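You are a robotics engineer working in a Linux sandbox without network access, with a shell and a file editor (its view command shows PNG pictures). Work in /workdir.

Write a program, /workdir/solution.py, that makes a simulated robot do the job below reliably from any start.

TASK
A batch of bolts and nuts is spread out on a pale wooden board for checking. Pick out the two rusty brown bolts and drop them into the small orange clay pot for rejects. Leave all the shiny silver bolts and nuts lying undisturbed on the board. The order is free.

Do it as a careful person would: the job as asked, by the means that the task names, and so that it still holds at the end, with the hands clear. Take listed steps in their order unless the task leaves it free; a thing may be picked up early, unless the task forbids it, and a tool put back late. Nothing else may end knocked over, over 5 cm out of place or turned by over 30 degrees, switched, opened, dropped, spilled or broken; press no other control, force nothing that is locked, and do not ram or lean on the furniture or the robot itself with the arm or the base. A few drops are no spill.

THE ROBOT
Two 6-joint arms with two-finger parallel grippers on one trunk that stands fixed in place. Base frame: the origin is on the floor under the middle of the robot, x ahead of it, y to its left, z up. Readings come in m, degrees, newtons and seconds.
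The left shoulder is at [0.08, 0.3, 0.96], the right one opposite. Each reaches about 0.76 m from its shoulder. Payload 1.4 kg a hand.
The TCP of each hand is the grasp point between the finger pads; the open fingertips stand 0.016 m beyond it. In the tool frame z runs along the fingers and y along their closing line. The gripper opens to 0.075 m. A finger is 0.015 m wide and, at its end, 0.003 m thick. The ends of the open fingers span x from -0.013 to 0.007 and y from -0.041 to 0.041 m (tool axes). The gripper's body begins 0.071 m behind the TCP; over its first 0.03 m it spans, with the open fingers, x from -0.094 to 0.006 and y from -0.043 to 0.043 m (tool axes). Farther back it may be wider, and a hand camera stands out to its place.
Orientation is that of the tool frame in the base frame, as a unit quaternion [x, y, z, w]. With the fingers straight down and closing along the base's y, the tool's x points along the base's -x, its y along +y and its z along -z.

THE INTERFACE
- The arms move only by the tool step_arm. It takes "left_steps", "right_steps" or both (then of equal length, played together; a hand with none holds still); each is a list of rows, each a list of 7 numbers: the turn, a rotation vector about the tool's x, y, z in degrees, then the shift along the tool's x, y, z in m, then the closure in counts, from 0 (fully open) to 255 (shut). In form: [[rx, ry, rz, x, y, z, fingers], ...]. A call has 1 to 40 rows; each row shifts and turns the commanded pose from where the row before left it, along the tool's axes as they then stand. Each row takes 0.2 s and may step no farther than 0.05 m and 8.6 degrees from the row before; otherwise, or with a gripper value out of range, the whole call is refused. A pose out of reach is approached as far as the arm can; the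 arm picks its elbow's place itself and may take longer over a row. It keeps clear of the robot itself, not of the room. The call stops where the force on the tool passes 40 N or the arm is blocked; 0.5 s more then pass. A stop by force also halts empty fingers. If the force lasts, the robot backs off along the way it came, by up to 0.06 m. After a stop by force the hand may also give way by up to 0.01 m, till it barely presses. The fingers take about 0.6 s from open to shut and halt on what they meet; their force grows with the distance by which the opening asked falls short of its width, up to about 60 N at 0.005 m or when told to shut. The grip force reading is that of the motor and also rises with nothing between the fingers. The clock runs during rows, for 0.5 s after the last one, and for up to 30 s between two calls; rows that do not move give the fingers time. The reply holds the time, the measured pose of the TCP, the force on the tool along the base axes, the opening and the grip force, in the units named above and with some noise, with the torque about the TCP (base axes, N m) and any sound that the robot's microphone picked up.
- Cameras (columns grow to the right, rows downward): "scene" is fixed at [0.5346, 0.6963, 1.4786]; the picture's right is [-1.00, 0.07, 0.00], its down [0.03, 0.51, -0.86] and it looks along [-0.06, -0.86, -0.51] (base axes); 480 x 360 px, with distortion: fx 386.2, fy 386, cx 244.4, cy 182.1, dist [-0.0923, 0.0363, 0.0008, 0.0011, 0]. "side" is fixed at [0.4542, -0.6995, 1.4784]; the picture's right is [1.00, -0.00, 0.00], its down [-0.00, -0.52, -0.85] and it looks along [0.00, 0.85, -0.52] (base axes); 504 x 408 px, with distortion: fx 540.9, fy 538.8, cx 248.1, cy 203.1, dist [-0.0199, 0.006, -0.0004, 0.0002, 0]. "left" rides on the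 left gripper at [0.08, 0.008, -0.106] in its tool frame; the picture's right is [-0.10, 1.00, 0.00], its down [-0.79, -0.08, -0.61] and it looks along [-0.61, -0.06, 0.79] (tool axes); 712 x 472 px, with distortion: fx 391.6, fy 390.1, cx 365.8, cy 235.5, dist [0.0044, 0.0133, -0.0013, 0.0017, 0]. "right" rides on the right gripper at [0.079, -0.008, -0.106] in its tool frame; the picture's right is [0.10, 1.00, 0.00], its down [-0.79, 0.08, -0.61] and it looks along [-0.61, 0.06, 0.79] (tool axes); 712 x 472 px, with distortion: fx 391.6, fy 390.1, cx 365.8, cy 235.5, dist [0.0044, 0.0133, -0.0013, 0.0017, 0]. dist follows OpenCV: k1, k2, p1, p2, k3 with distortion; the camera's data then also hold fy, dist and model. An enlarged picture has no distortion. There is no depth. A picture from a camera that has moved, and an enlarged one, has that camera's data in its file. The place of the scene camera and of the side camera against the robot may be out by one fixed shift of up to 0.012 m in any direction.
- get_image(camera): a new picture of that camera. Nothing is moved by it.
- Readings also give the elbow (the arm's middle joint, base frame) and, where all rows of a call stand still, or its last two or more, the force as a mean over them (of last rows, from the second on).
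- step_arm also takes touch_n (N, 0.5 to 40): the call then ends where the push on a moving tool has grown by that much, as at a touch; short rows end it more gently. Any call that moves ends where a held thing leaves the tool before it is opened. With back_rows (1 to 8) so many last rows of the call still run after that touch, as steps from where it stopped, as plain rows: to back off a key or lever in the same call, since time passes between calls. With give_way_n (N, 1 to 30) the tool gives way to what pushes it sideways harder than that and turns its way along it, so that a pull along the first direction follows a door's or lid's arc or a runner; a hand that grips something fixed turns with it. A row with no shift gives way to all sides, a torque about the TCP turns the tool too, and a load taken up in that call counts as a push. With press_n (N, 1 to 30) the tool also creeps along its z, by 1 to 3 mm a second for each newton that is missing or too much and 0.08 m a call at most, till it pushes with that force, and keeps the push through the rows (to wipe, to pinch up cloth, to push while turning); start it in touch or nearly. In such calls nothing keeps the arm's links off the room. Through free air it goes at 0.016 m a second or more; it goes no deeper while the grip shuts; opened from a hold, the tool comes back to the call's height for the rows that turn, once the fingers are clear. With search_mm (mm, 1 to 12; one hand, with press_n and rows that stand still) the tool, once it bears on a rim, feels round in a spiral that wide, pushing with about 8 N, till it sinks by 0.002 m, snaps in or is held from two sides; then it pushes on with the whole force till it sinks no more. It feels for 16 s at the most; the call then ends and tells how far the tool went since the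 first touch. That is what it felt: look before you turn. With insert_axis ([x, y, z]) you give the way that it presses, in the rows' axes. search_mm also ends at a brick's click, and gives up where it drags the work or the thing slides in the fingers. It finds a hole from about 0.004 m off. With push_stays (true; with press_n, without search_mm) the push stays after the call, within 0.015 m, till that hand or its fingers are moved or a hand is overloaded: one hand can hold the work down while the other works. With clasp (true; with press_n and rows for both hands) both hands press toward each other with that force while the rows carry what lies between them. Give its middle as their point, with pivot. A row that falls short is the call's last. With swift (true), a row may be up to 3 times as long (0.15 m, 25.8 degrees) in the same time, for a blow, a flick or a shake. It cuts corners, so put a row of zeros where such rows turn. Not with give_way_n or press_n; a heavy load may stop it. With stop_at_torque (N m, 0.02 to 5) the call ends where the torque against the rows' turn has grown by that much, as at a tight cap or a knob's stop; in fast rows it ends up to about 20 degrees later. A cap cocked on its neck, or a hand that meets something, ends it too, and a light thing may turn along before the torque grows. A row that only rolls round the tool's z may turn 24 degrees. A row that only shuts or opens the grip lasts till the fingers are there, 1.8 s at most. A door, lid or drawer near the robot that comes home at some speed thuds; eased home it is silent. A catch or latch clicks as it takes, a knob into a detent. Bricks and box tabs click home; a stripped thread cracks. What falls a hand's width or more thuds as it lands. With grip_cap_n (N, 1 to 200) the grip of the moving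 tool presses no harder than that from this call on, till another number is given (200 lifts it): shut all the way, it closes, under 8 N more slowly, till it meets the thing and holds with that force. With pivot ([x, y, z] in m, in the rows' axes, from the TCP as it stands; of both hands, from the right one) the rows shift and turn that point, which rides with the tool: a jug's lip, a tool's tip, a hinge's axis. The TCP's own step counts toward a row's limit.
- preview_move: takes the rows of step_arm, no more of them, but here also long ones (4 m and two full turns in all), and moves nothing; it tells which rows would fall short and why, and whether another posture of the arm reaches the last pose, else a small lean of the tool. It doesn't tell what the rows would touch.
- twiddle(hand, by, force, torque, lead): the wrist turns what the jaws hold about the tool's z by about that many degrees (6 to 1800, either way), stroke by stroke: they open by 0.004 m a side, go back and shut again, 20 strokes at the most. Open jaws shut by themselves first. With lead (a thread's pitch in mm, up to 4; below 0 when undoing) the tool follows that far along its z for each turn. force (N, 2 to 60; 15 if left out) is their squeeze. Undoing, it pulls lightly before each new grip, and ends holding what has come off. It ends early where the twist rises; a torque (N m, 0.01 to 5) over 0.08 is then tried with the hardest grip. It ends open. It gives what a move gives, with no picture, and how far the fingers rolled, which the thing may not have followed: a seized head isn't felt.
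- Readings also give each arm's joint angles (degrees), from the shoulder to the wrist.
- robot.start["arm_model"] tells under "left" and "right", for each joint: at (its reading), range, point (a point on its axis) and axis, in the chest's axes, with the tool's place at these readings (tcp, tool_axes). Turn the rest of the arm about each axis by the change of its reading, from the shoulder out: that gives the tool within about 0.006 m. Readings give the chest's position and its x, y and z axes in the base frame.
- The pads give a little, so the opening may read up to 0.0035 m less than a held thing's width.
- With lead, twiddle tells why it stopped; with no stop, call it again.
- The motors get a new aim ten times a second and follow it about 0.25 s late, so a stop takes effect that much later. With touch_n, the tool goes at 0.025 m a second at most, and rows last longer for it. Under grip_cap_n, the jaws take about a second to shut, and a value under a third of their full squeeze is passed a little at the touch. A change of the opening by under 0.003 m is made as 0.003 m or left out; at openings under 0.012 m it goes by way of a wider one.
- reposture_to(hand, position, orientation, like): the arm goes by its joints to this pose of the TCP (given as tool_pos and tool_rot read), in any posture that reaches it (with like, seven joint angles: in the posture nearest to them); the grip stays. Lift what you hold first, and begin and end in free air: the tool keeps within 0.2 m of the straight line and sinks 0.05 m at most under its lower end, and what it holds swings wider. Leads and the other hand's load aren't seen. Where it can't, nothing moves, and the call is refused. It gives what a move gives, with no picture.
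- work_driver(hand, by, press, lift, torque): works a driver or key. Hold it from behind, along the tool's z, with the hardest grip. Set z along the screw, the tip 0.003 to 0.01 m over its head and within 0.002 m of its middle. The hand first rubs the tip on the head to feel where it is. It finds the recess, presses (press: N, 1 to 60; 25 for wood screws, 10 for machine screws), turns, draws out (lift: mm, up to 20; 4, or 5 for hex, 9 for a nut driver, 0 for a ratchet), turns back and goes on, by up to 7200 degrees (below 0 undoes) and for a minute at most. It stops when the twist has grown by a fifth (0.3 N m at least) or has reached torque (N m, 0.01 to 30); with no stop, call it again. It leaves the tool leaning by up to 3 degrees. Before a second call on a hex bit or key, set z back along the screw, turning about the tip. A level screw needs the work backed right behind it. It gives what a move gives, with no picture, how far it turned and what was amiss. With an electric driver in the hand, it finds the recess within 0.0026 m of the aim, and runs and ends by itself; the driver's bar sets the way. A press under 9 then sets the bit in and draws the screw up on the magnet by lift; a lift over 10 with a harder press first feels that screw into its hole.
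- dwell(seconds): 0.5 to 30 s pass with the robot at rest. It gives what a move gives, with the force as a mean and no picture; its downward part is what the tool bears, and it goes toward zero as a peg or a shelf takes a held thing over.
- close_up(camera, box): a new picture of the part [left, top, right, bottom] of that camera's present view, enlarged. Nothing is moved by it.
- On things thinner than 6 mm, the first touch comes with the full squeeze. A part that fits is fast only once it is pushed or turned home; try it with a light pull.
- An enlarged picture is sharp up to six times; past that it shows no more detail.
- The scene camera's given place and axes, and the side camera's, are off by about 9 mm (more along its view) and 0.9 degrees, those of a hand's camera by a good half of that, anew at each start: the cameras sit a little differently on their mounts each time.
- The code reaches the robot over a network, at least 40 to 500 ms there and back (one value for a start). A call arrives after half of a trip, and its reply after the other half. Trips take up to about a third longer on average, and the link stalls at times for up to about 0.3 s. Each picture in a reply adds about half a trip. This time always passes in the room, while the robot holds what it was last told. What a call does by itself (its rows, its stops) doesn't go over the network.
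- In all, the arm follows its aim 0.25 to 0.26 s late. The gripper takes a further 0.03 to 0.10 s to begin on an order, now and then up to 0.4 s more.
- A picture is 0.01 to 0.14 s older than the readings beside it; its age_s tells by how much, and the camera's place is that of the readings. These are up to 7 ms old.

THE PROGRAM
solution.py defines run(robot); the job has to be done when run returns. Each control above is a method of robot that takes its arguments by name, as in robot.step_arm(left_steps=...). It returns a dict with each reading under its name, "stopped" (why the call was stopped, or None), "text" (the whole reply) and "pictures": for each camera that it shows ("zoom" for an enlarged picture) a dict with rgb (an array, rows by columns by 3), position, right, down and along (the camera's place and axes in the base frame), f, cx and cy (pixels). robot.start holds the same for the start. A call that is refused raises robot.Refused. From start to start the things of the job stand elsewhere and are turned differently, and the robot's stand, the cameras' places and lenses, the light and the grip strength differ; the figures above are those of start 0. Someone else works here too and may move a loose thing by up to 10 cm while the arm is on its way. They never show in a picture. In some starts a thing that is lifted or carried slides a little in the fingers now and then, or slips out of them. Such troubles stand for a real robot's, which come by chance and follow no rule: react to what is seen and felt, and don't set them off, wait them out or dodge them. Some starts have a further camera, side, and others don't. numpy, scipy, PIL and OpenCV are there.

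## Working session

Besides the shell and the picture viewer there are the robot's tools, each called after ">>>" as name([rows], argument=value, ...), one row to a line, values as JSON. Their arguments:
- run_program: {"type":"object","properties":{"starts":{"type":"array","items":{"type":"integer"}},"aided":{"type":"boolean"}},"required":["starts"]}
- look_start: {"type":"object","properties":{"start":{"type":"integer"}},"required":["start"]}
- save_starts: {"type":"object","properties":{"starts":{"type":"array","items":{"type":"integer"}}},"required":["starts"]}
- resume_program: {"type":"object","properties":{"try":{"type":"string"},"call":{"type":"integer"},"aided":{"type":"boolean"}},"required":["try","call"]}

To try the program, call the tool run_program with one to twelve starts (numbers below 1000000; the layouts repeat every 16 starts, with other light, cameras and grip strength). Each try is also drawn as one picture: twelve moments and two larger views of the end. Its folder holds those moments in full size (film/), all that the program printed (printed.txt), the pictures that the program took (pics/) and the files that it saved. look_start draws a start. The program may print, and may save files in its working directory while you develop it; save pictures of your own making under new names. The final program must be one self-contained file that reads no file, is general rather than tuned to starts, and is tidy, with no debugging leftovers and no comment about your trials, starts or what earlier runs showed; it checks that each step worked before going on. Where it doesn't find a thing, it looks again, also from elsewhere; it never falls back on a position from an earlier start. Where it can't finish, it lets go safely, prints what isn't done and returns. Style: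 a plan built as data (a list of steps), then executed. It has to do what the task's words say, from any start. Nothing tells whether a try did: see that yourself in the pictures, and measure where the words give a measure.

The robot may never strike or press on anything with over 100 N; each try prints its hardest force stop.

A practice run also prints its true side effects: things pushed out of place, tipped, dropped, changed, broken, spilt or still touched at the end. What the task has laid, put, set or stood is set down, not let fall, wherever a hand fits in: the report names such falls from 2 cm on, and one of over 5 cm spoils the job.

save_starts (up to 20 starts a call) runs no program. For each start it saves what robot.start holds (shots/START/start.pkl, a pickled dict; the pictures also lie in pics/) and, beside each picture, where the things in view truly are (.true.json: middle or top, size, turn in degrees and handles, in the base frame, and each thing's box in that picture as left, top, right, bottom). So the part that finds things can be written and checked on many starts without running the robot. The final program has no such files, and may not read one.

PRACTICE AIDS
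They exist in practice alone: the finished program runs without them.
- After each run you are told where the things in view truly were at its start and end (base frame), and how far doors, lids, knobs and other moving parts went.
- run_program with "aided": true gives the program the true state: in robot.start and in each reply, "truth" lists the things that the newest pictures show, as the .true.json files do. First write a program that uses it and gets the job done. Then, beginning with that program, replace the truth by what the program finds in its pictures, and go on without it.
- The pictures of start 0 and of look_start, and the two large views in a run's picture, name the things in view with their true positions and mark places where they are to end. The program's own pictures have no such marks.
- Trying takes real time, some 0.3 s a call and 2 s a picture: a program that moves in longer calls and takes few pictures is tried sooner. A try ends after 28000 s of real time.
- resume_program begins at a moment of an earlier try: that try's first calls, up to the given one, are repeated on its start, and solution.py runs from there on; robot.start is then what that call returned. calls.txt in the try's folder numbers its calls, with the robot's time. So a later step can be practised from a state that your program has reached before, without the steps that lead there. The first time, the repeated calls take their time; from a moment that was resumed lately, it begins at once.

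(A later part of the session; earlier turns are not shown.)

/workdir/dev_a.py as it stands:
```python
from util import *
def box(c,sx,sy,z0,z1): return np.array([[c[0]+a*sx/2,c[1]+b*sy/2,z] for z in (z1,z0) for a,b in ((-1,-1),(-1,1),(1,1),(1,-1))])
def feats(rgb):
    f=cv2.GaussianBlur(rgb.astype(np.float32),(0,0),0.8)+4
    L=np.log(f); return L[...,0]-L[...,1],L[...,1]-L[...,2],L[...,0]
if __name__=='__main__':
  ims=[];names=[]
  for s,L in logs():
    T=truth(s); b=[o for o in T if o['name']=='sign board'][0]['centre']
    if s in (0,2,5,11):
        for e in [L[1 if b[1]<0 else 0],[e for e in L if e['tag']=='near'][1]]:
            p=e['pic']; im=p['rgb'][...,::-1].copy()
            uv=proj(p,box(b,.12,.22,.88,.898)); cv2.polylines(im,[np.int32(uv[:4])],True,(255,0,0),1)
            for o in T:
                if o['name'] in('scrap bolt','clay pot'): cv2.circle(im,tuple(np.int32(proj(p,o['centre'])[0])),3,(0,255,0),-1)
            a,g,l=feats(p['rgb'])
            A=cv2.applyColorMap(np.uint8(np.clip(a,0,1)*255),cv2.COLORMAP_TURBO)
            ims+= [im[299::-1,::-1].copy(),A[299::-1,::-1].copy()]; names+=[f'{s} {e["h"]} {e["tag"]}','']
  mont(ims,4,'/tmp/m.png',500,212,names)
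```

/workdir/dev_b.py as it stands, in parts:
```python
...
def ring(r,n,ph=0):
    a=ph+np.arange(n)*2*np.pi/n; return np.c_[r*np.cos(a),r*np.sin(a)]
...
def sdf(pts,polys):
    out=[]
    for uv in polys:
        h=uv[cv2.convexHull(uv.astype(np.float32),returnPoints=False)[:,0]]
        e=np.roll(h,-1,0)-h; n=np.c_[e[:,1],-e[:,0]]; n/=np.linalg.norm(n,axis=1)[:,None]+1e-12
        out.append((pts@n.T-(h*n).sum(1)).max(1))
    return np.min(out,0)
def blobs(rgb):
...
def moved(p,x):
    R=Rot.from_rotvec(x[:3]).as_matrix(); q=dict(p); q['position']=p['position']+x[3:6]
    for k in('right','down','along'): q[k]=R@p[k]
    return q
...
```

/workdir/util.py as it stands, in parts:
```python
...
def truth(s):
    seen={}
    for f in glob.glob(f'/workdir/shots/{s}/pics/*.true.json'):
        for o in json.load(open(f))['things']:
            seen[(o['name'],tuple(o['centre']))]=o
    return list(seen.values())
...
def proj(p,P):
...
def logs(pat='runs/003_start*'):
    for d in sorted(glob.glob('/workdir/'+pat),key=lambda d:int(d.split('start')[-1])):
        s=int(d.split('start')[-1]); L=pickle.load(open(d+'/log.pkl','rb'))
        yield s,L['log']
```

View /tmp/m.png

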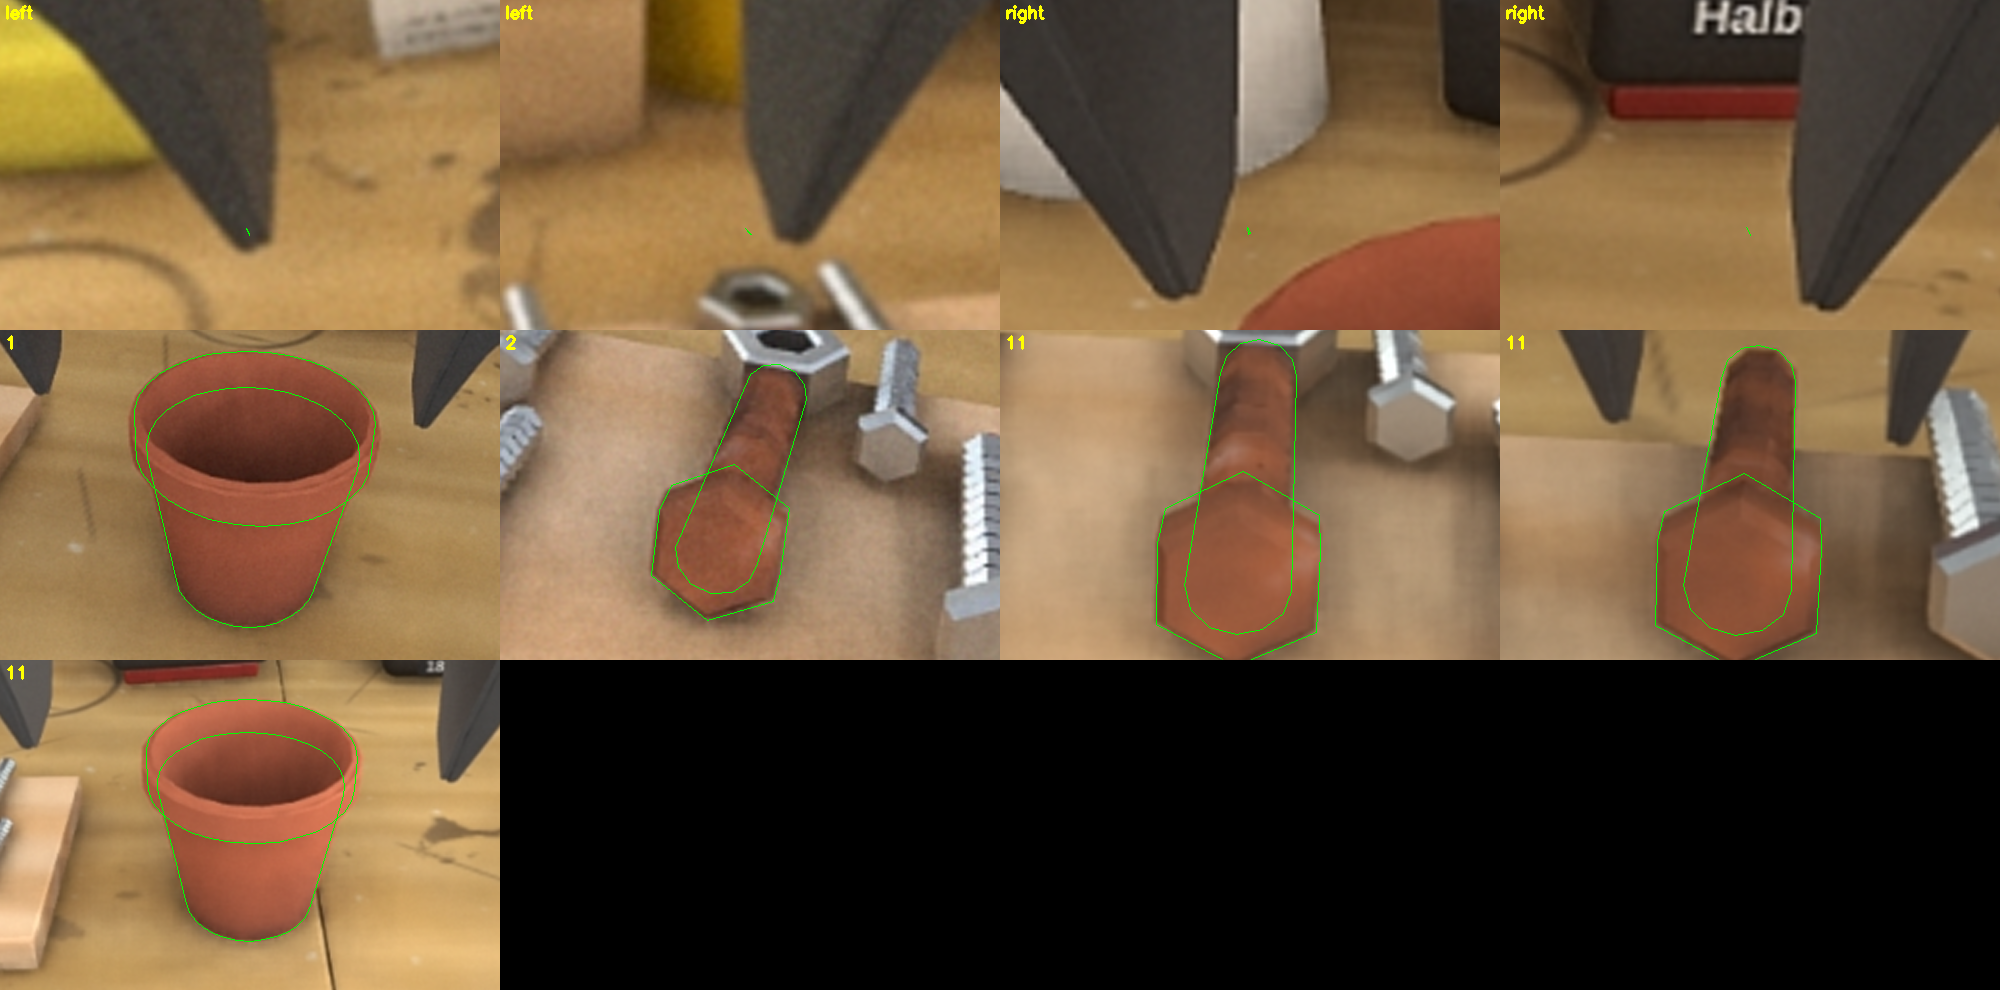

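```bash
cd /workdir; cat > dev_d.py <<'E'
from dev_b import *
from scipy.optimize import minimize
D=[]
for s,L in logs():
    for e in L:
        if e['tag']=='survey':
            h=e['h']; R=Rot.from_quat(e['read'][h+'_tool_rot']).as_matrix()
            f=cv2.GaussianBlur(e['pic']['rgb'][...,0].astype(np.float32),(0,0),0.7)
            D.append((s,h,e['pic'],np.array(e['read'][h+'_tool_pos']),R,e['read'][h+'_grip_width'],np.sqrt(f)))
def find(d,par):
    s,h,p,P,R,w,img=d; t,k,zd,xb=par; out=[];sc=[]
    for sg in(1,-1):
        pts=np.array([[xb,w/2+t+k*.02,-.004],[.003,w/2+t,.016],[.003,w/2,.016],[-.013,w/2,zd]])*[1,sg,1]
        uv=proj(p,pts@R.T+P); o=np.floor(uv[2]).astype(int)
        S=[];N=[]
        cen=uv.mean(0)
        for a,b in zip(uv[:-1],uv[1:]):
            n=np.array([b[1]-a[1],a[0]-b[0]]); l=np.linalg.norm(n); n/=l; n*=np.sign(n@(a-cen))
            q=a+np.linspace(0,1,int(l))[:,None]*(b-a); S.append(q); N.append(np.tile(n,(len(q),1))*l/len(q))
        S=np.vstack(S);N=np.vstack(N)
        gy,gx=np.gradient(img)
        def score(dx):
            q=S[None]+dx[:,None]
            return np.clip(map_coordinates(gx,[q[...,1],q[...,0]],order=1)*N[:,0]+map_coordinates(gy,[q[...,1],q[...,0]],order=1)*N[:,1],-1,2).mean(1)
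        G=np.mgrid[-30:31,-30:31].reshape(2,-1).T.astype(float); b=G[score(G).argmax()]
        G=b+np.mgrid[-4:5,-4:5].reshape(2,-1).T/4; v=score(G); out.append((uv[2]+G[v.argmax()],G[v.argmax()])); sc.append(v.max())
    return out,sc
r=minimize(lambda z:-np.mean([find(d,z*[.001,1,.001,.001])[1] for d in D[::2]+D[1::4]]),[2.5,.45,11,3],method='Nelder-Mead',options=dict(maxfev=70,initial_simplex=np.array([2.5,.45,11,3])+np.r_[np.zeros((1,4)),np.diag([.6,-.1,-2,-3])]))
print(r.x,r.fun); par=r.x*[.001,1,.001,.001]
for d in D:
    s,h,p,P,R,w,img=d; o,sc=find(d,par)
    rays=[np.array([(u[0]-p['cx'])/p['f'],(u[1]-p['cy'])/p['fy'],1])@np.array([p['right'],p['down'],p['along']])@R for u,_ in o]
    A=np.c_[rays[0],-rays[1]]; t,res=np.linalg.lstsq(A,[0,w,0],rcond=None)[:2]
    mid=(rays[0]*t[0]+rays[1]*t[1])/2; cam=(p['position']-P)@R
    print(s,h,o[0][1],o[1][1],np.round(sc,2),'shift',np.round((np.array([.003,0,.016])-mid-cam)*1000,1),'res %.1f'%(np.sqrt(res[0])*1000))
E
time python3 dev_d.py
cat > dev_e.py <<'E'
from dev_b import *
import dev_b
X=pickle.load(open('true3.pkl','rb')); data=[]
def boltm(o,d):
    c=np.array(o['centre']); L=o['size'][0]; R=Rot.from_euler('Y',d[4],degrees=True).as_matrix()
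    def prism(x0,x1,rg): return np.vstack([np.c_[np.full(len(rg),x),rg] for x in (x0,x1)])@R.T+c
    return [prism(-L/2+d[5]/1e3,-L/2+d[1]/1e3,ring(d[0]/1e3,6,np.pi/2)),prism(-L/2+.004,L/2-d[3]/1e3,ring(d[2]/1e3,12))]
def potm(o,d):
    c=o['centre']; d=np.array(d)/1e3
    def r(rad,z): return np.c_[ring(rad,32),np.full(32,z)]+[c[0],c[1],0.88]
    return [np.r_[r(d[0],0),r(d[1],0.066)],np.r_[r(d[2],d[4]),r(d[3],d[5])]]
for s,L in logs():
    T=[o for o in truth(s) if o['name'] in('scrap bolt','clay pot')]
    for i,e in enumerate(L):
        if (s,i) not in X: continue
        B=blobs(e['pic']['rgb']); q=moved(e['pic'],X[s,i]); pr=[]
        for o in T:
            m=boltm(o,[10.4,7.5,6,0,4.8,0]) if o['name']=='scrap bolt' else potm(o,[30,41,45,45,66,82])
            if ((np.vstack(m)-q['position'])@q['along']).min()<.05: continue
            c=[np.median(np.abs(sdf(k,[proj(q,P) for P in m]))) for k,_ in B]
            if min(c)<2: pr.append((B[int(np.argmin(c))][0][::2],o))
        if len(pr)>=2: data.append([e['pic'],X[s,i],pr])
print(len(data))
def res(p,x,pr,d):
    q=moved(p,x); return np.concatenate([sdf(k,[proj(q,P) for P in (boltm(o,d[:6]) if o['name']=='scrap bolt' else potm(o,d[6:]))]) for k,o in pr])
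d=np.array([10.4,7.5,6,0,4.8,0,30,41,45,45,66,82.])
for it in range(5):
    H=np.eye(12)*.5;g=np.zeros(12);allr=[]
    for e in data:
        p,x,pr=e; x=e[1]=least_squares(lambda z:np.r_[res(p,z,pr,d),(z-x)*[60,60,60,100,100,100]],x,x_scale=.01,loss='cauchy',f_scale=.5,max_nfev=6).x
        r=res(p,x,pr,d); w=1/np.sqrt(1+(r/.5)**2); allr.append(r)
        Jx=np.array([(res(p,x+1e-5*v,pr,d)-r)/1e-5 for v in np.eye(6)]).T*w[:,None]; Jd=np.array([(res(p,x,pr,d+.01*v)-r)/.01 for v in np.eye(12)]).T*w[:,None]
        Jd-=Jx@np.linalg.solve(Jx.T@Jx+np.diag([60,60,60,100,100,100])**2,Jx.T@Jd); H+=Jd.T@Jd; g+=Jd.T@(r*w)
    d-=np.linalg.solve(H,g); print(np.round(d,2),np.median(np.abs(np.concatenate(allr))))
E
time python3 dev_e.py
```

```text
[ 2.43474783  0.29799341 18.58794269  0.45861525] -1.4122717248187262
0 left [-4.5   5.25] [-5.25  4.5 ] [1.22 1.25] shift [0.9 1.8 1.7] res 0.2
0 right [11.25 -9.25] [-11.75 -10.25] [1.53 1.71] shift [-10.4   1.   10.4] res 0.4
1 left [13.25 -3.75] [11.75 -2.25] [1.46 1.07] shift [-0.9 -4.7  0.1] res 0.5
1 right [-8.25 -4.75] [ 9.75 -3.  ] [1.56 1.39] shift [  5.7  -0.8 -12. ] res 0.2
2 left [-5.5 -6.5] [-8.5  -5.75] [1.42 1.47] shift [-3.3  2.2  0.6] res 0.1
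2 right [ 5.   -3.75] [ 2.5 -4.5] [1.68 1.5 ] shift [-2.4 -1.2  0.7] res 0.1
3 left [  2.75 -14.5 ] [ -0.75 -13.25] [1.72 1.41] shift [-5.3 -0.9 -1. ] res 0.2
3 right [-2.  8.] [-5.    8.75] [1.18 1.61] shift [1.4 1.1 3.6] res 0.3
5 left [-6.5 -3. ] [-9.75 -3.75] [1.46 1.16] shift [-2.6  2.7  1.4] res 0.4
5 right [10.5  1.5] [3.25 1.75] [1.75 1.66] shift [-2.6 -2.3  4.7] res 0.3
9 left [ 2.75 -9.75] [-7.  -9.5] [1.24 1.5 ] shift [-6.3  0.1  3.6] res 0.3
9 right [7.25 0.25] [-3.   -2.25] [1.65 1.59] shift [-4.2 -0.5  5.8] res 0.6
11 left [ 0.5 -2. ] [ 2.25 -3.25] [1.27 1.25] shift [-0.1 -0.6 -1.7] res 0.4
11 right [ 4.  -1.5] [-5.5  -0.25] [1.61 1.12] shift [-3.7  0.6  5.2] res 0.7
13 left [ 25.5  -11.25] [ 4.5 -7.5] [1.13 1.31] shift [-9.1 -5.9  9.5] res 0.6
13 right [  3.25 -22.75] [ -0.25 -24.75] [1.33 1.56] shift [-8.2  0.2 -3. ] res 0.3
60
[10.31  6.63  5.63  1.6   4.8   0.42 30.41 41.86 46.04 45.94 66.65 81.08] 0.5209233963868485
[10.29  6.26  5.53  2.06  4.97  0.57 30.55 42.19 46.59 46.36 67.23 80.7 ] 0.33021141498153384
[10.29  5.98  5.49  2.35  5.09  0.55 30.56 42.28 46.83 46.54 67.58 80.54] 0.27098787816500547
[10.29  5.84  5.47  2.53  5.15  0.53 30.56 42.3  46.95 46.63 67.84 80.48] 0.25837165990910194
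[10.29  5.76  5.46  2.64  5.2   0.52 30.55 42.31 47.03 46.66 68.06 80.47] 0.25677846541537974
real	0m44.298s
user	0m40.376s
sys	0m4.082s

real	0m11.577s
user	0m11.648s
sys	0m0.127s
```

```bash
cd /workdir; cat > dev_f.py <<'E'
from dev_b import *
X=pickle.load(open('true3.pkl','rb'))
rows={}
def samp(p,P):
    f=cv2.GaussianBlur(p['rgb'].astype(np.float32),(0,0),0.7)+4
    uv=np.int32(proj(p,P)+.5); ok=(uv[:,0]>2)&(uv[:,0]<709)&(uv[:,1]>2)&(uv[:,1]<185)
    if ok.sum()<len(P)*.5: return None
    c=np.log(f[uv[ok,1],uv[ok,0]]); return np.median(np.c_[c[:,0]-c[:,1],c[:,1]-c[:,2],c[:,2]],0)
for s,L in logs():
    T=truth(s); b=np.array([o for o in T if o['name']=='sign board'][0]['centre'])
    for i,e in enumerate(L):
        if (s,i) not in X or e['tag'] not in('survey','far','potfar'): continue
        p=moved(e['pic'],X[s,i]); g=np.mgrid[.55:.7:.01,-.5:.5:.01].reshape(2,-1).T; g=g[np.abs(g[:,1]-b[1])>.13]; G=np.c_[g,np.full(len(g),.88)]
        uv=proj(p,G); G=G[(uv[:,0]>5)&(uv[:,0]<700)&(uv[:,1]>5)&(uv[:,1]<180)]
        if len(G)<20: continue
        w=samp(p,G); rows.setdefault('bench(abs)',[]).append(w)
        def add(n,P):
            v=samp(p,np.array(P)); 
            if v is not None: rows.setdefault(n,[]).append(v-w)
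        add('board near',[b+[-.045,y,.009] for y in np.linspace(0,.1,9)]); add('board far',[b+[.03,y,.009] for y in (-.1,-.095,-.015,.062,.066)])
        for o in T:
            c=np.array(o['centre'])
            if o['name']=='scrap bolt': add('rust',[c+[x,0,0] for x in np.linspace(-.02,.02,9)])
            if o['name']=='hex bolt': add('silver',[c+[x,0,0] for x in np.linspace(-.01,.015,9)]); add('silver head',[c+[-o['size'][0]/2,0,.001]])
            if o['name']=='clay pot': add('pot',[c+[-.035,0,z] for z in np.linspace(-.02,.03,9)])
for n,v in rows.items(): print(f'{n:12s}',len(v),' | '.join(str(np.round(np.percentile(np.array(v)[:,k],[0,10,50,90,100]),2)) for k in range(3)))
E
python3 dev_f.py
```

```text
bench(abs)   33 [0.17 0.18 0.22 0.25 0.3 ] | [0.33 0.36 0.41 0.46 0.49] | [4.18 4.37 4.57 4.72 4.84]
board near   26 [-0.19 -0.08 -0.04 -0.01 -0.01] | [-0.26 -0.21 -0.18 -0.17 -0.14] | [0.23 0.26 0.48 0.65 0.78]
board far    25 [-0.05 -0.02  0.01  0.02  0.03] | [-0.18 -0.16 -0.13 -0.11 -0.08] | [0.   0.04 0.21 0.43 0.51]
rust         40 [0.21 0.25 0.27 0.3  0.31] | [-0.12 -0.12 -0.09 -0.06 -0.04] | [-0.88 -0.77 -0.59 -0.41 -0.22]
silver       122 [-0.28 -0.25 -0.22 -0.19 -0.1 ] | [-0.45 -0.43 -0.4  -0.37 -0.27] | [0.02 0.22 0.5  0.74 0.92]
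silver head  151 [-0.14 -0.08 -0.05 -0.01  0.01] | [-0.37 -0.25 -0.21 -0.16 -0.11] | [-0.26 -0.18  0.03  0.2   0.41]
pot          15 [0.36 0.38 0.39 0.43 0.46] | [-0.11 -0.11 -0.08 -0.04 -0.01] | [-0.85 -0.56 -0.38 -0.26 -0.14]
```

```bash
cd /workdir && ls -la && cat util.py kin.py mont.py
```

```text
total 84
drwxr-xr-x  7 agent agent 4096 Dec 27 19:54 .
drwxr-xr-x 22 root  root  4096 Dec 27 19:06 ..
drwxr-xr-x  2 agent agent 4096 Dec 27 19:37 __pycache__
-rw-r--r--  1 agent agent 2976 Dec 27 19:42 collect1.py
-rw-r--r--  1 agent agent 1103 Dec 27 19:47 dev_a.py
-rw-r--r--  1 agent agent 5025 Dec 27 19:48 dev_b.py
-rw-r--r--  1 agent agent 1453 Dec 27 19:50 dev_c.py
-rw-r--r--  1 agent agent 2196 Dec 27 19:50 dev_d.py
-rw-r--r--  1 agent agent 2135 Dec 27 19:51 dev_e.py
-rw-r--r--  1 agent agent 1711 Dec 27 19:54 dev_f.py
-rw-r--r--  1 agent agent 1644 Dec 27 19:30 kin.py
-rw-r--r--  1 agent agent  758 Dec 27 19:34 mont.py
drwxr-xr-x  2 agent agent 4096 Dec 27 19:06 pics
drwxr-xr-x 12 agent agent 4096 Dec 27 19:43 runs
drwxr-xr-x 18 agent agent 4096 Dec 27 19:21 shots
-rw-r--r--  1 agent agent 2106 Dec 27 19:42 solution.py
drwxr-xr-x  3 agent agent 4096 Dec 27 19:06 start0
-rw-r--r--  1 agent agent 5162 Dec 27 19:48 true3.pkl
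-rw-r--r--  1 agent agent 1309 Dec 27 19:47 util.py
import pickle,json,glob,numpy as np,cv2
def truth(s):
    seen={}
    for f in glob.glob(f'/workdir/shots/{s}/pics/*.true.json'):
        for o in json.load(open(f))['things']:
            seen[(o['name'],tuple(o['centre']))]=o
    return list(seen.values())
def start(s): return pickle.load(open(f'/workdir/shots/{s}/start.pkl','rb'))
def proj(p,P):
    P=np.atleast_2d(np.array(P,float))-np.array(p['position'])
    R=np.array([p['right'],p['down'],p['along']],float)
    c=P@R.T
    x=c[:,0]/c[:,2]; y=c[:,1]/c[:,2]
    if p.get('dist') is not None:
        k1,k2,p1,p2,k3=p['dist']; r2=x*x+y*y; g=1+k1*r2+k2*r2*r2+k3*r2**3
        x,y=x*g+2*p1*x*y+p2*(r2+2*x*x), y*g+p1*(r2+2*y*y)+2*p2*x*y
    return np.c_[x*p['f']+p['cx'],y*p.get('fy',p['f'])+p['cy']]
def ortho(p,x0,x1,y0,y1,z,res):
    xs=np.arange(x1,x0,-res); ys=np.arange(y1,y0,-res)
    X,Y=np.meshgrid(xs,ys,indexing='ij')
    uv=proj(p,np.c_[X.ravel(),Y.ravel(),np.full(X.size,z)]).reshape(X.shape+(2,)).astype(np.float32)
    return cv2.remap(p['rgb'],uv[...,0],uv[...,1],cv2.INTER_CUBIC)
import sys
from mont import mont
def logs(pat='runs/003_start*'):
    for d in sorted(glob.glob('/workdir/'+pat),key=lambda d:int(d.split('start')[-1])):
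        s=int(d.split('start')[-1]); L=pickle.load(open(d+'/log.pkl','rb'))
        yield s,L['log']
import numpy as np
from scipy.spatial.transform import Rotation as Rot
from scipy.optimize import least_squares
J=[0,1,3,4,5,6]
def rod(v):
    t=np.linalg.norm(v)
    if t<1e-12: return np.eye(3)
    k=v/t; K=np.array([[0,-k[2],k[1]],[k[2],0,-k[0]],[-k[1],k[0],0]])
    return np.eye(3)+np.sin(t)*K+(1-np.cos(t))*K@K
class Arm:
    def __init__(s,m,chest):
        s.at=np.array(m['at'])[J]; s.rng=np.array(m['range'])[J]
        s.pt=np.array(m['point'])[J]+chest; s.ax=np.array(m['axis'])[J]; s.ax/=np.linalg.norm(s.ax,axis=1)[:,None]
        s.tcp=np.array(m['tcp'])+chest; s.R=Rot.from_matrix(np.array(m['tool_axes']).T).as_matrix()
    def fk(s,q,jac=False):
        R=np.eye(3); t=np.zeros(3); P=[];A=[]
        for i in range(6):
            p=R@s.pt[i]+t; a=R@s.ax[i]; P.append(p);A.append(a)
            Q=rod(a*np.radians(q[i]-s.at[i])); R=Q@R; t=Q@(t-p)+p
        p=R@s.tcp+t
        if jac: return p,R@s.R,np.array(P),np.array(A)
        return p,R@s.R
    def ik(s,p,R,q0=None,m=3):
        q=np.array([0,50,60,20,90,0.] if q0 is None else q0,float)
        lo=s.rng[:,0]+m; hi=s.rng[:,1]-m; lo[2]=max(lo[2],14+m)
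        for it in range(60):
            pp,RR,P,A=s.fk(q,True)
            e=np.r_[p-pp,0.2*Rot.from_matrix(R@RR.T).as_rotvec()]
            if np.linalg.norm(e)<1e-4: break
            Jm=np.r_[np.cross(A,pp-P).T,0.2*A.T]
            dq=np.degrees(Jm.T@np.linalg.solve(Jm@Jm.T+1e-5*np.eye(6),e))
            dq*=min(1,15/np.abs(dq).max())
            q=np.clip(q+dq,lo,hi)
        return q,np.linalg.norm(e)
def toolR(yaw,tilt,roll=0):
    return Rot.from_euler('ZYZ',[yaw,180-tilt,roll],degrees=True).as_matrix()
import sys,cv2,numpy as np
def mont(ims,cols,out,w=712,h=476,names=None):
    T=[]
    for i,im in enumerate(ims):
        s=min(w/im.shape[1],h/im.shape[0]); im=cv2.resize(im,None,fx=s,fy=s,interpolation=cv2.INTER_AREA if s<1 else cv2.INTER_CUBIC)
        c=np.zeros((h,w,3),np.uint8); im=im[:h,:w]; c[:im.shape[0],:im.shape[1]]=im
        if names: cv2.putText(c,str(names[i]),(5,18),0,0.55,(0,255,255),2)
        T.append(c)
    while len(T)%cols: T.append(T[0]*0)
    cv2.imwrite(out,np.vstack([np.hstack(T[i:i+cols]) for i in range(0,len(T),cols)]))
if __name__=='__main__':
    cols=int(sys.argv[1]); w=int(sys.argv[2]); fs=sys.argv[3:]
    mont([cv2.imread(f) for f in fs],cols,'/tmp/m.png',w,int(w*476/712),[f[-26:].replace('/pics','') for f in fs])
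```

```bash
cd /workdir && cat dev_b.py dev_d.py && cat collect1.py
```

```text
from util import *
from dev_a import box
from scipy.optimize import least_squares
from scipy.spatial.transform import Rotation as Rot
from scipy.ndimage import map_coordinates
def ring(r,n,ph=0):
    a=ph+np.arange(n)*2*np.pi/n; return np.c_[r*np.cos(a),r*np.sin(a)]
def bolt(c,L,yaw=0,roll=0,dims=(0.0104,0.0075,0.006)):
    R=Rot.from_euler('ZYX',[yaw,4.8,roll],degrees=True).as_matrix()
    def prism(x0,x1,rg): return np.vstack([np.c_[np.full(len(rg),x),rg] for x in (x0,x1)])@R.T+c
    return [prism(-L/2,-L/2+dims[1],ring(dims[0],6,np.pi/2)),prism(-L/2,L/2,ring(dims[2],12))]
def pot(c,d=(0.030,0.041,0.045,0.016)):
    def r(rad,z): return np.c_[ring(rad,32),np.full(32,z)]+[c[0],c[1],0.88]
    return [np.r_[r(d[0],0),r(d[1],0.082-d[3])],np.r_[r(d[2],0.082-d[3]),r(d[2],0.082)]]
def sdf(pts,polys):
    out=[]
    for uv in polys:
        h=uv[cv2.convexHull(uv.astype(np.float32),returnPoints=False)[:,0]]
        e=np.roll(h,-1,0)-h; n=np.c_[e[:,1],-e[:,0]]; n/=np.linalg.norm(n,axis=1)[:,None]+1e-12
        out.append((pts@n.T-(h*n).sum(1)).max(1))
    return np.min(out,0)
def blobs(rgb):
    f=cv2.GaussianBlur(rgb.astype(np.float32),(0,0),0.7)+4; a=np.log(f[...,0]/f[...,1])
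    w=np.median(a[:150]); n,lab,st,_=cv2.connectedComponentsWithStats(np.uint8(a>w+0.2))
    out=[]
    for i in range(1,n):
        if st[i,4]<60: continue
        m=np.uint8(lab==i); lv=np.percentile(a[m>0],60); near=cv2.dilate(m,np.ones((5,5)))
        rg=(cv2.dilate(m,np.ones((13,13)))>0)&(cv2.dilate(m,np.ones((7,7)))==0); wl=np.percentile(a[rg],70)
        x,y,W,H=st[i,:4]; x0,y0=max(x-4,0),max(y-4,0); sl=np.s_[y0:y+H+4,x0:x+W+4]
        up=cv2.resize((a[sl]-(wl+0.4*(lv-wl)))*near[sl]-0.1*(1-near[sl]),None,fx=4,fy=4,interpolation=cv2.INTER_LINEAR)
        cs=cv2.findContours(np.uint8(up>0),cv2.RETR_EXTERNAL,cv2.CHAIN_APPROX_NONE)[0]
        if not cs: continue
        c=max(cs,key=len)[:,0]; c=(c[::max(1,len(c)//150)]+.5)/4-.5+[x0,y0]
        c=c[(c[:,0]>1.5)&(c[:,1]>1.5)&(c[:,0]<rgb.shape[1]-2.5)&(c[:,1]<rgb.shape[0]-2.5)]
        if len(c)>20: out.append((c,st[i,4]))
    return out
def moved(p,x):
    R=Rot.from_rotvec(x[:3]).as_matrix(); q=dict(p); q['position']=p['position']+x[3:6]
    for k in('right','down','along'): q[k]=R@p[k]
    return q
def truepose(p,T):
    b=[o for o in T if o['name']=='sign board'][0]['centre']
    models=[bolt(np.array(o['centre']),o['size'][0]-0.0005) for o in T if o['name']=='scrap bolt']+[pot([o for o in T if o['name']=='clay pot'][0]['centre'])]
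    B=blobs(p['rgb']); pairs=[]
    for m in models:
        P=np.vstack(m)
        if ((P-p['position'])@p['along']).min()<0.05: continue
        uv=proj(p,P); c=(uv.min(0)+uv.max(0))/2; sz=np.ptp(uv,axis=0)
        cost=[np.linalg.norm((k.min(0)+k.max(0))/2-c)+np.linalg.norm(np.ptp(k,axis=0)-sz) for k,_ in B]
        if cost and min(cost)<45 and 10<c[0]<700 and c[1]>10: pairs.append((B[int(np.argmin(cost))][0],m))
    if len(pairs)<2: return None
    f=cv2.GaussianBlur(p['rgb'].astype(np.float32),(0,0),1)+4; Lg=np.log(f); ch=Lg[...,2]
    C=box(b,.12,.22,.88,.898); E=[]
    def res(x):
        q=moved(p,x); r=[sdf(k,[proj(q,P) for P in m]) for k,m in pairs]
        for P,uv,n in E: r.append(((proj(q,P)-uv)*n).sum(1))
        return np.r_[np.concatenate(r),x[:3]/0.05,x[3:]/0.02]
    x=np.zeros(6)
    x=least_squares(res,x,x_scale=0.01,loss='soft_l1',f_scale=5).x
    x=least_squares(res,x,x_scale=0.01,loss='cauchy',f_scale=0.7).x
    for rad in (9,5,3,2):
        q=moved(p,x); E=[]
        for i,j in ((0,1),(1,2),(2,3),(3,0)):
            if i==3 or i==1:
                side=np.sign(C[i,1]-b[1])
                if (q['position'][1]-C[i,1])*side>0: continue
            if i==0: continue
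            P=C[i]+np.linspace(.03,.97,60)[:,None]*(C[j]-C[i]); P=P[(P-q['position'])@q['along']>0.03]
            uv=proj(q,P); t=uv[-1]-uv[0]; n=np.array([t[1],-t[0]])/np.linalg.norm(t)
            if n@(proj(q,[b[0]+.03,b[1],.898])[0]-uv[0])<0: n=-n
            ok=(uv[:,0]>10)&(uv[:,0]<700)&(uv[:,1]>10); P,uv=P[ok],uv[ok]
            if len(P)<3: continue
            o=np.arange(-rad,rad+.1,.25); S=uv[:,None]+o[None,:,None]*n
            g=np.gradient(map_coordinates(ch,[S[...,1],S[...,0]],order=3,prefilter=False),axis=1)
            E.append((P,uv+o[g.argmax(1)][:,None]*n,n))
        r=least_squares(res,x,x_scale=0.01,loss='cauchy',f_scale=0.7); x=r.x
    return x,np.median(np.abs(r.fun)),len(pairs)
if __name__=='__main__':
  out={}
  for s,L in logs():
    T=truth(s)
    for i,e in enumerate(L):
        r=truepose(e['pic'],T)
        if r is None: continue
        x,m,n=r; out[s,i]=x; p=e['pic']; h=e['h']; R=Rot.from_quat(e['read'][h+'_tool_rot']).as_matrix()
        arm=np.array(e['read'][h+'_tool_pos'])+R@[0,0,.016]-p['position']
        dt=x[3:]+Rot.from_rotvec(x[:3]).apply(arm)-arm
        if m<0.6: print(s,h[0],f"{e['tag']:7s}",n,'rot',np.round(np.degrees(x[:3]),1),'cam',np.round(x[3:]*1000).astype(int),'tip',np.round(dt*1000).astype(int),'%.2f'%m)
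  pickle.dump(out,open('true3.pkl','wb'))
from dev_b import *
from scipy.optimize import minimize
D=[]
for s,L in logs():
    for e in L:
        if e['tag']=='survey':
            h=e['h']; R=Rot.from_quat(e['read'][h+'_tool_rot']).as_matrix()
            f=cv2.GaussianBlur(e['pic']['rgb'][...,0].astype(np.float32),(0,0),0.7)
            D.append((s,h,e['pic'],np.array(e['read'][h+'_tool_pos']),R,e['read'][h+'_grip_width'],np.sqrt(f)))
def find(d,par):
    s,h,p,P,R,w,img=d; t,k,zd,xb=par; out=[];sc=[]
    for sg in(1,-1):
        pts=np.array([[xb,w/2+t+k*.02,-.004],[.003,w/2+t,.016],[.003,w/2,.016],[-.013,w/2,zd]])*[1,sg,1]
        uv=proj(p,pts@R.T+P); o=np.floor(uv[2]).astype(int)
        S=[];N=[]
        cen=uv.mean(0)
        for a,b in zip(uv[:-1],uv[1:]):
            n=np.array([b[1]-a[1],a[0]-b[0]]); l=np.linalg.norm(n); n/=l; n*=np.sign(n@(a-cen))
            q=a+np.linspace(0,1,int(l))[:,None]*(b-a); S.append(q); N.append(np.tile(n,(len(q),1))*l/len(q))
        S=np.vstack(S);N=np.vstack(N)
        gy,gx=np.gradient(img)
        def score(dx):
            q=S[None]+dx[:,None]
            return np.clip(map_coordinates(gx,[q[...,1],q[...,0]],order=1)*N[:,0]+map_coordinates(gy,[q[...,1],q[...,0]],order=1)*N[:,1],-1,2).mean(1)
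        G=np.mgrid[-30:31,-30:31].reshape(2,-1).T.astype(float); b=G[score(G).argmax()]
        G=b+np.mgrid[-4:5,-4:5].reshape(2,-1).T/4; v=score(G); out.append((uv[2]+G[v.argmax()],G[v.argmax()])); sc.append(v.max())
    return out,sc
r=minimize(lambda z:-np.mean([find(d,z*[.001,1,.001,.001])[1] for d in D[::2]+D[1::4]]),[2.5,.45,11,3],method='Nelder-Mead',options=dict(maxfev=70,initial_simplex=np.array([2.5,.45,11,3])+np.r_[np.zeros((1,4)),np.diag([.6,-.1,-2,-3])]))
print(r.x,r.fun); par=r.x*[.001,1,.001,.001]
for d in D:
    s,h,p,P,R,w,img=d; o,sc=find(d,par)
    rays=[np.array([(u[0]-p['cx'])/p['f'],(u[1]-p['cy'])/p['fy'],1])@np.array([p['right'],p['down'],p['along']])@R for u,_ in o]
    A=np.c_[rays[0],-rays[1]]; t,res=np.linalg.lstsq(A,[0,w,0],rcond=None)[:2]
    mid=(rays[0]*t[0]+rays[1]*t[1])/2; cam=(p['position']-P)@R
    print(s,h,o[0][1],o[1][1],np.round(sc,2),'shift',np.round((np.array([.003,0,.016])-mid-cam)*1000,1),'res %.1f'%(np.sqrt(res[0])*1000))
import numpy as np, pickle, os, sys
sys.path.insert(0,'/workdir')
from kin import *
TIP=np.array([0,0,0.016])
def run(robot):
    log=[]; st=robot.start; S={'r':st}
    arms={h:Arm(st['arm_model'][h],np.array(st['chest position'])) for h in ['left','right']}
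    def pose(h):
        r=S['r']; R=Rot.from_quat(r[h+'_tool_rot']).as_matrix(); return np.array(r[h+'_tool_pos']),R
    def go(h,tip,R,g=0,n_it=2):
        p=np.array(tip,float)-R@TIP
        for it in range(n_it):
            p0,R0=pose(h)
            rv=Rot.from_matrix(R0.T@R).as_rotvec()
            n=int(max(1,np.ceil(np.linalg.norm(p-p0)/0.03),np.ceil(np.degrees(np.linalg.norm(rv))/6)))
            rows=[];Rc=R0
            for i in range(n):
                rows.append([*np.degrees(rv/n),*(Rc.T@(p-p0)/n),g]); Rc=Rc@Rot.from_rotvec(rv/n).as_matrix()
            rows+=[[0]*6+[g]]*2
            r=robot.step_arm(**{h+'_steps':[[float(v) for v in row] for row in rows]}); S['r']=r
            p1,R1=pose(h)
            print(h,np.round(p,3),'err',np.round((p1-p)*1000,1),np.round(np.degrees(Rot.from_matrix(R1@R.T).as_rotvec()),1),r['stopped'],[v for k,v in r.items() if 'reach' in k])
    def pic(h,tag):
        r=robot.get_image(camera=h); log.append(dict(tag=tag,h=h,pic=r['pictures'][h],read={k:v for k,v in S['r'].items() if k not in('pictures','text')},truth=r.get('truth')))
    T=st['truth']; T=T['things'] if isinstance(T,dict) else T
    bolts=sorted([o for o in T if o['name']=='scrap bolt'],key=lambda o:o['size'][0])
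    pot=np.array([o for o in T if o['name']=='clay pot'][0]['centre'])
    for h,s in (('left',1),('right',-1)):
        go(h,[0.40,0.3*s,0.96],toolR(0,10),n_it=1)
        go(h,[0.45,0.25*s,1.05],toolR(0,25)); pic(h,'survey')
        go(h,[0.42,0.33*s,1.05],toolR(0,25),n_it=1)
    def mintilt(h,tip,yaw,lo=26):
        for th in range(lo,100,2):
            R=toolR(yaw,th); q,e=arms[h].ik(tip-R@TIP,R,m=8)
            if e<5e-4: return th
        return 99
    for b in bolts:
        c=np.array(b['centre']); g=np.array([c[0]-b['size'][0]/2+0.024,c[1],0.904])
        h=min(arms,key=lambda h:mintilt(h,g,0)); s=1 if h=='left' else -1
        th=mintilt(h,g+[0,0,0.04],0); R=toolR(0,th)
        go(h,g+[-0.09,0,0.11],toolR(0,max(25,th-12))); pic(h,'far')
        go(h,g+[-0.03,0,0.07],R,g=155); pic(h,'near')
        go(h,g+[0,0,0.04],R,g=155); pic(h,'hover')
        go(h,g+[-0.09,0,0.11],toolR(0,max(25,th-12)),g=155,n_it=1)
        go(h,[0.42,0.33*s,1.05],toolR(0,25),n_it=1)
    for h,s in (('left',1),('right',-1)):
        d=pot[:2]-arms[h].pt[0][:2]; az=np.degrees(np.arctan2(d[1],d[0])); u=np.r_[d/np.linalg.norm(d),0]
        g=np.array([pot[0],pot[1],1.04])-u*0.10
        th=mintilt(h,g,az)
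        if th>60: continue
        go(h,g-u*0.05+[0,0,0.02],toolR(az,max(25,th-10))); pic(h,'potfar')
        go(h,g,toolR(az,th)); pic(h,'pot')
        go(h,[0.42,0.33*s,1.05],toolR(0,25),n_it=1)
    pickle.dump(dict(log=log,model=st['arm_model']),open('log.pkl','wb'))
```

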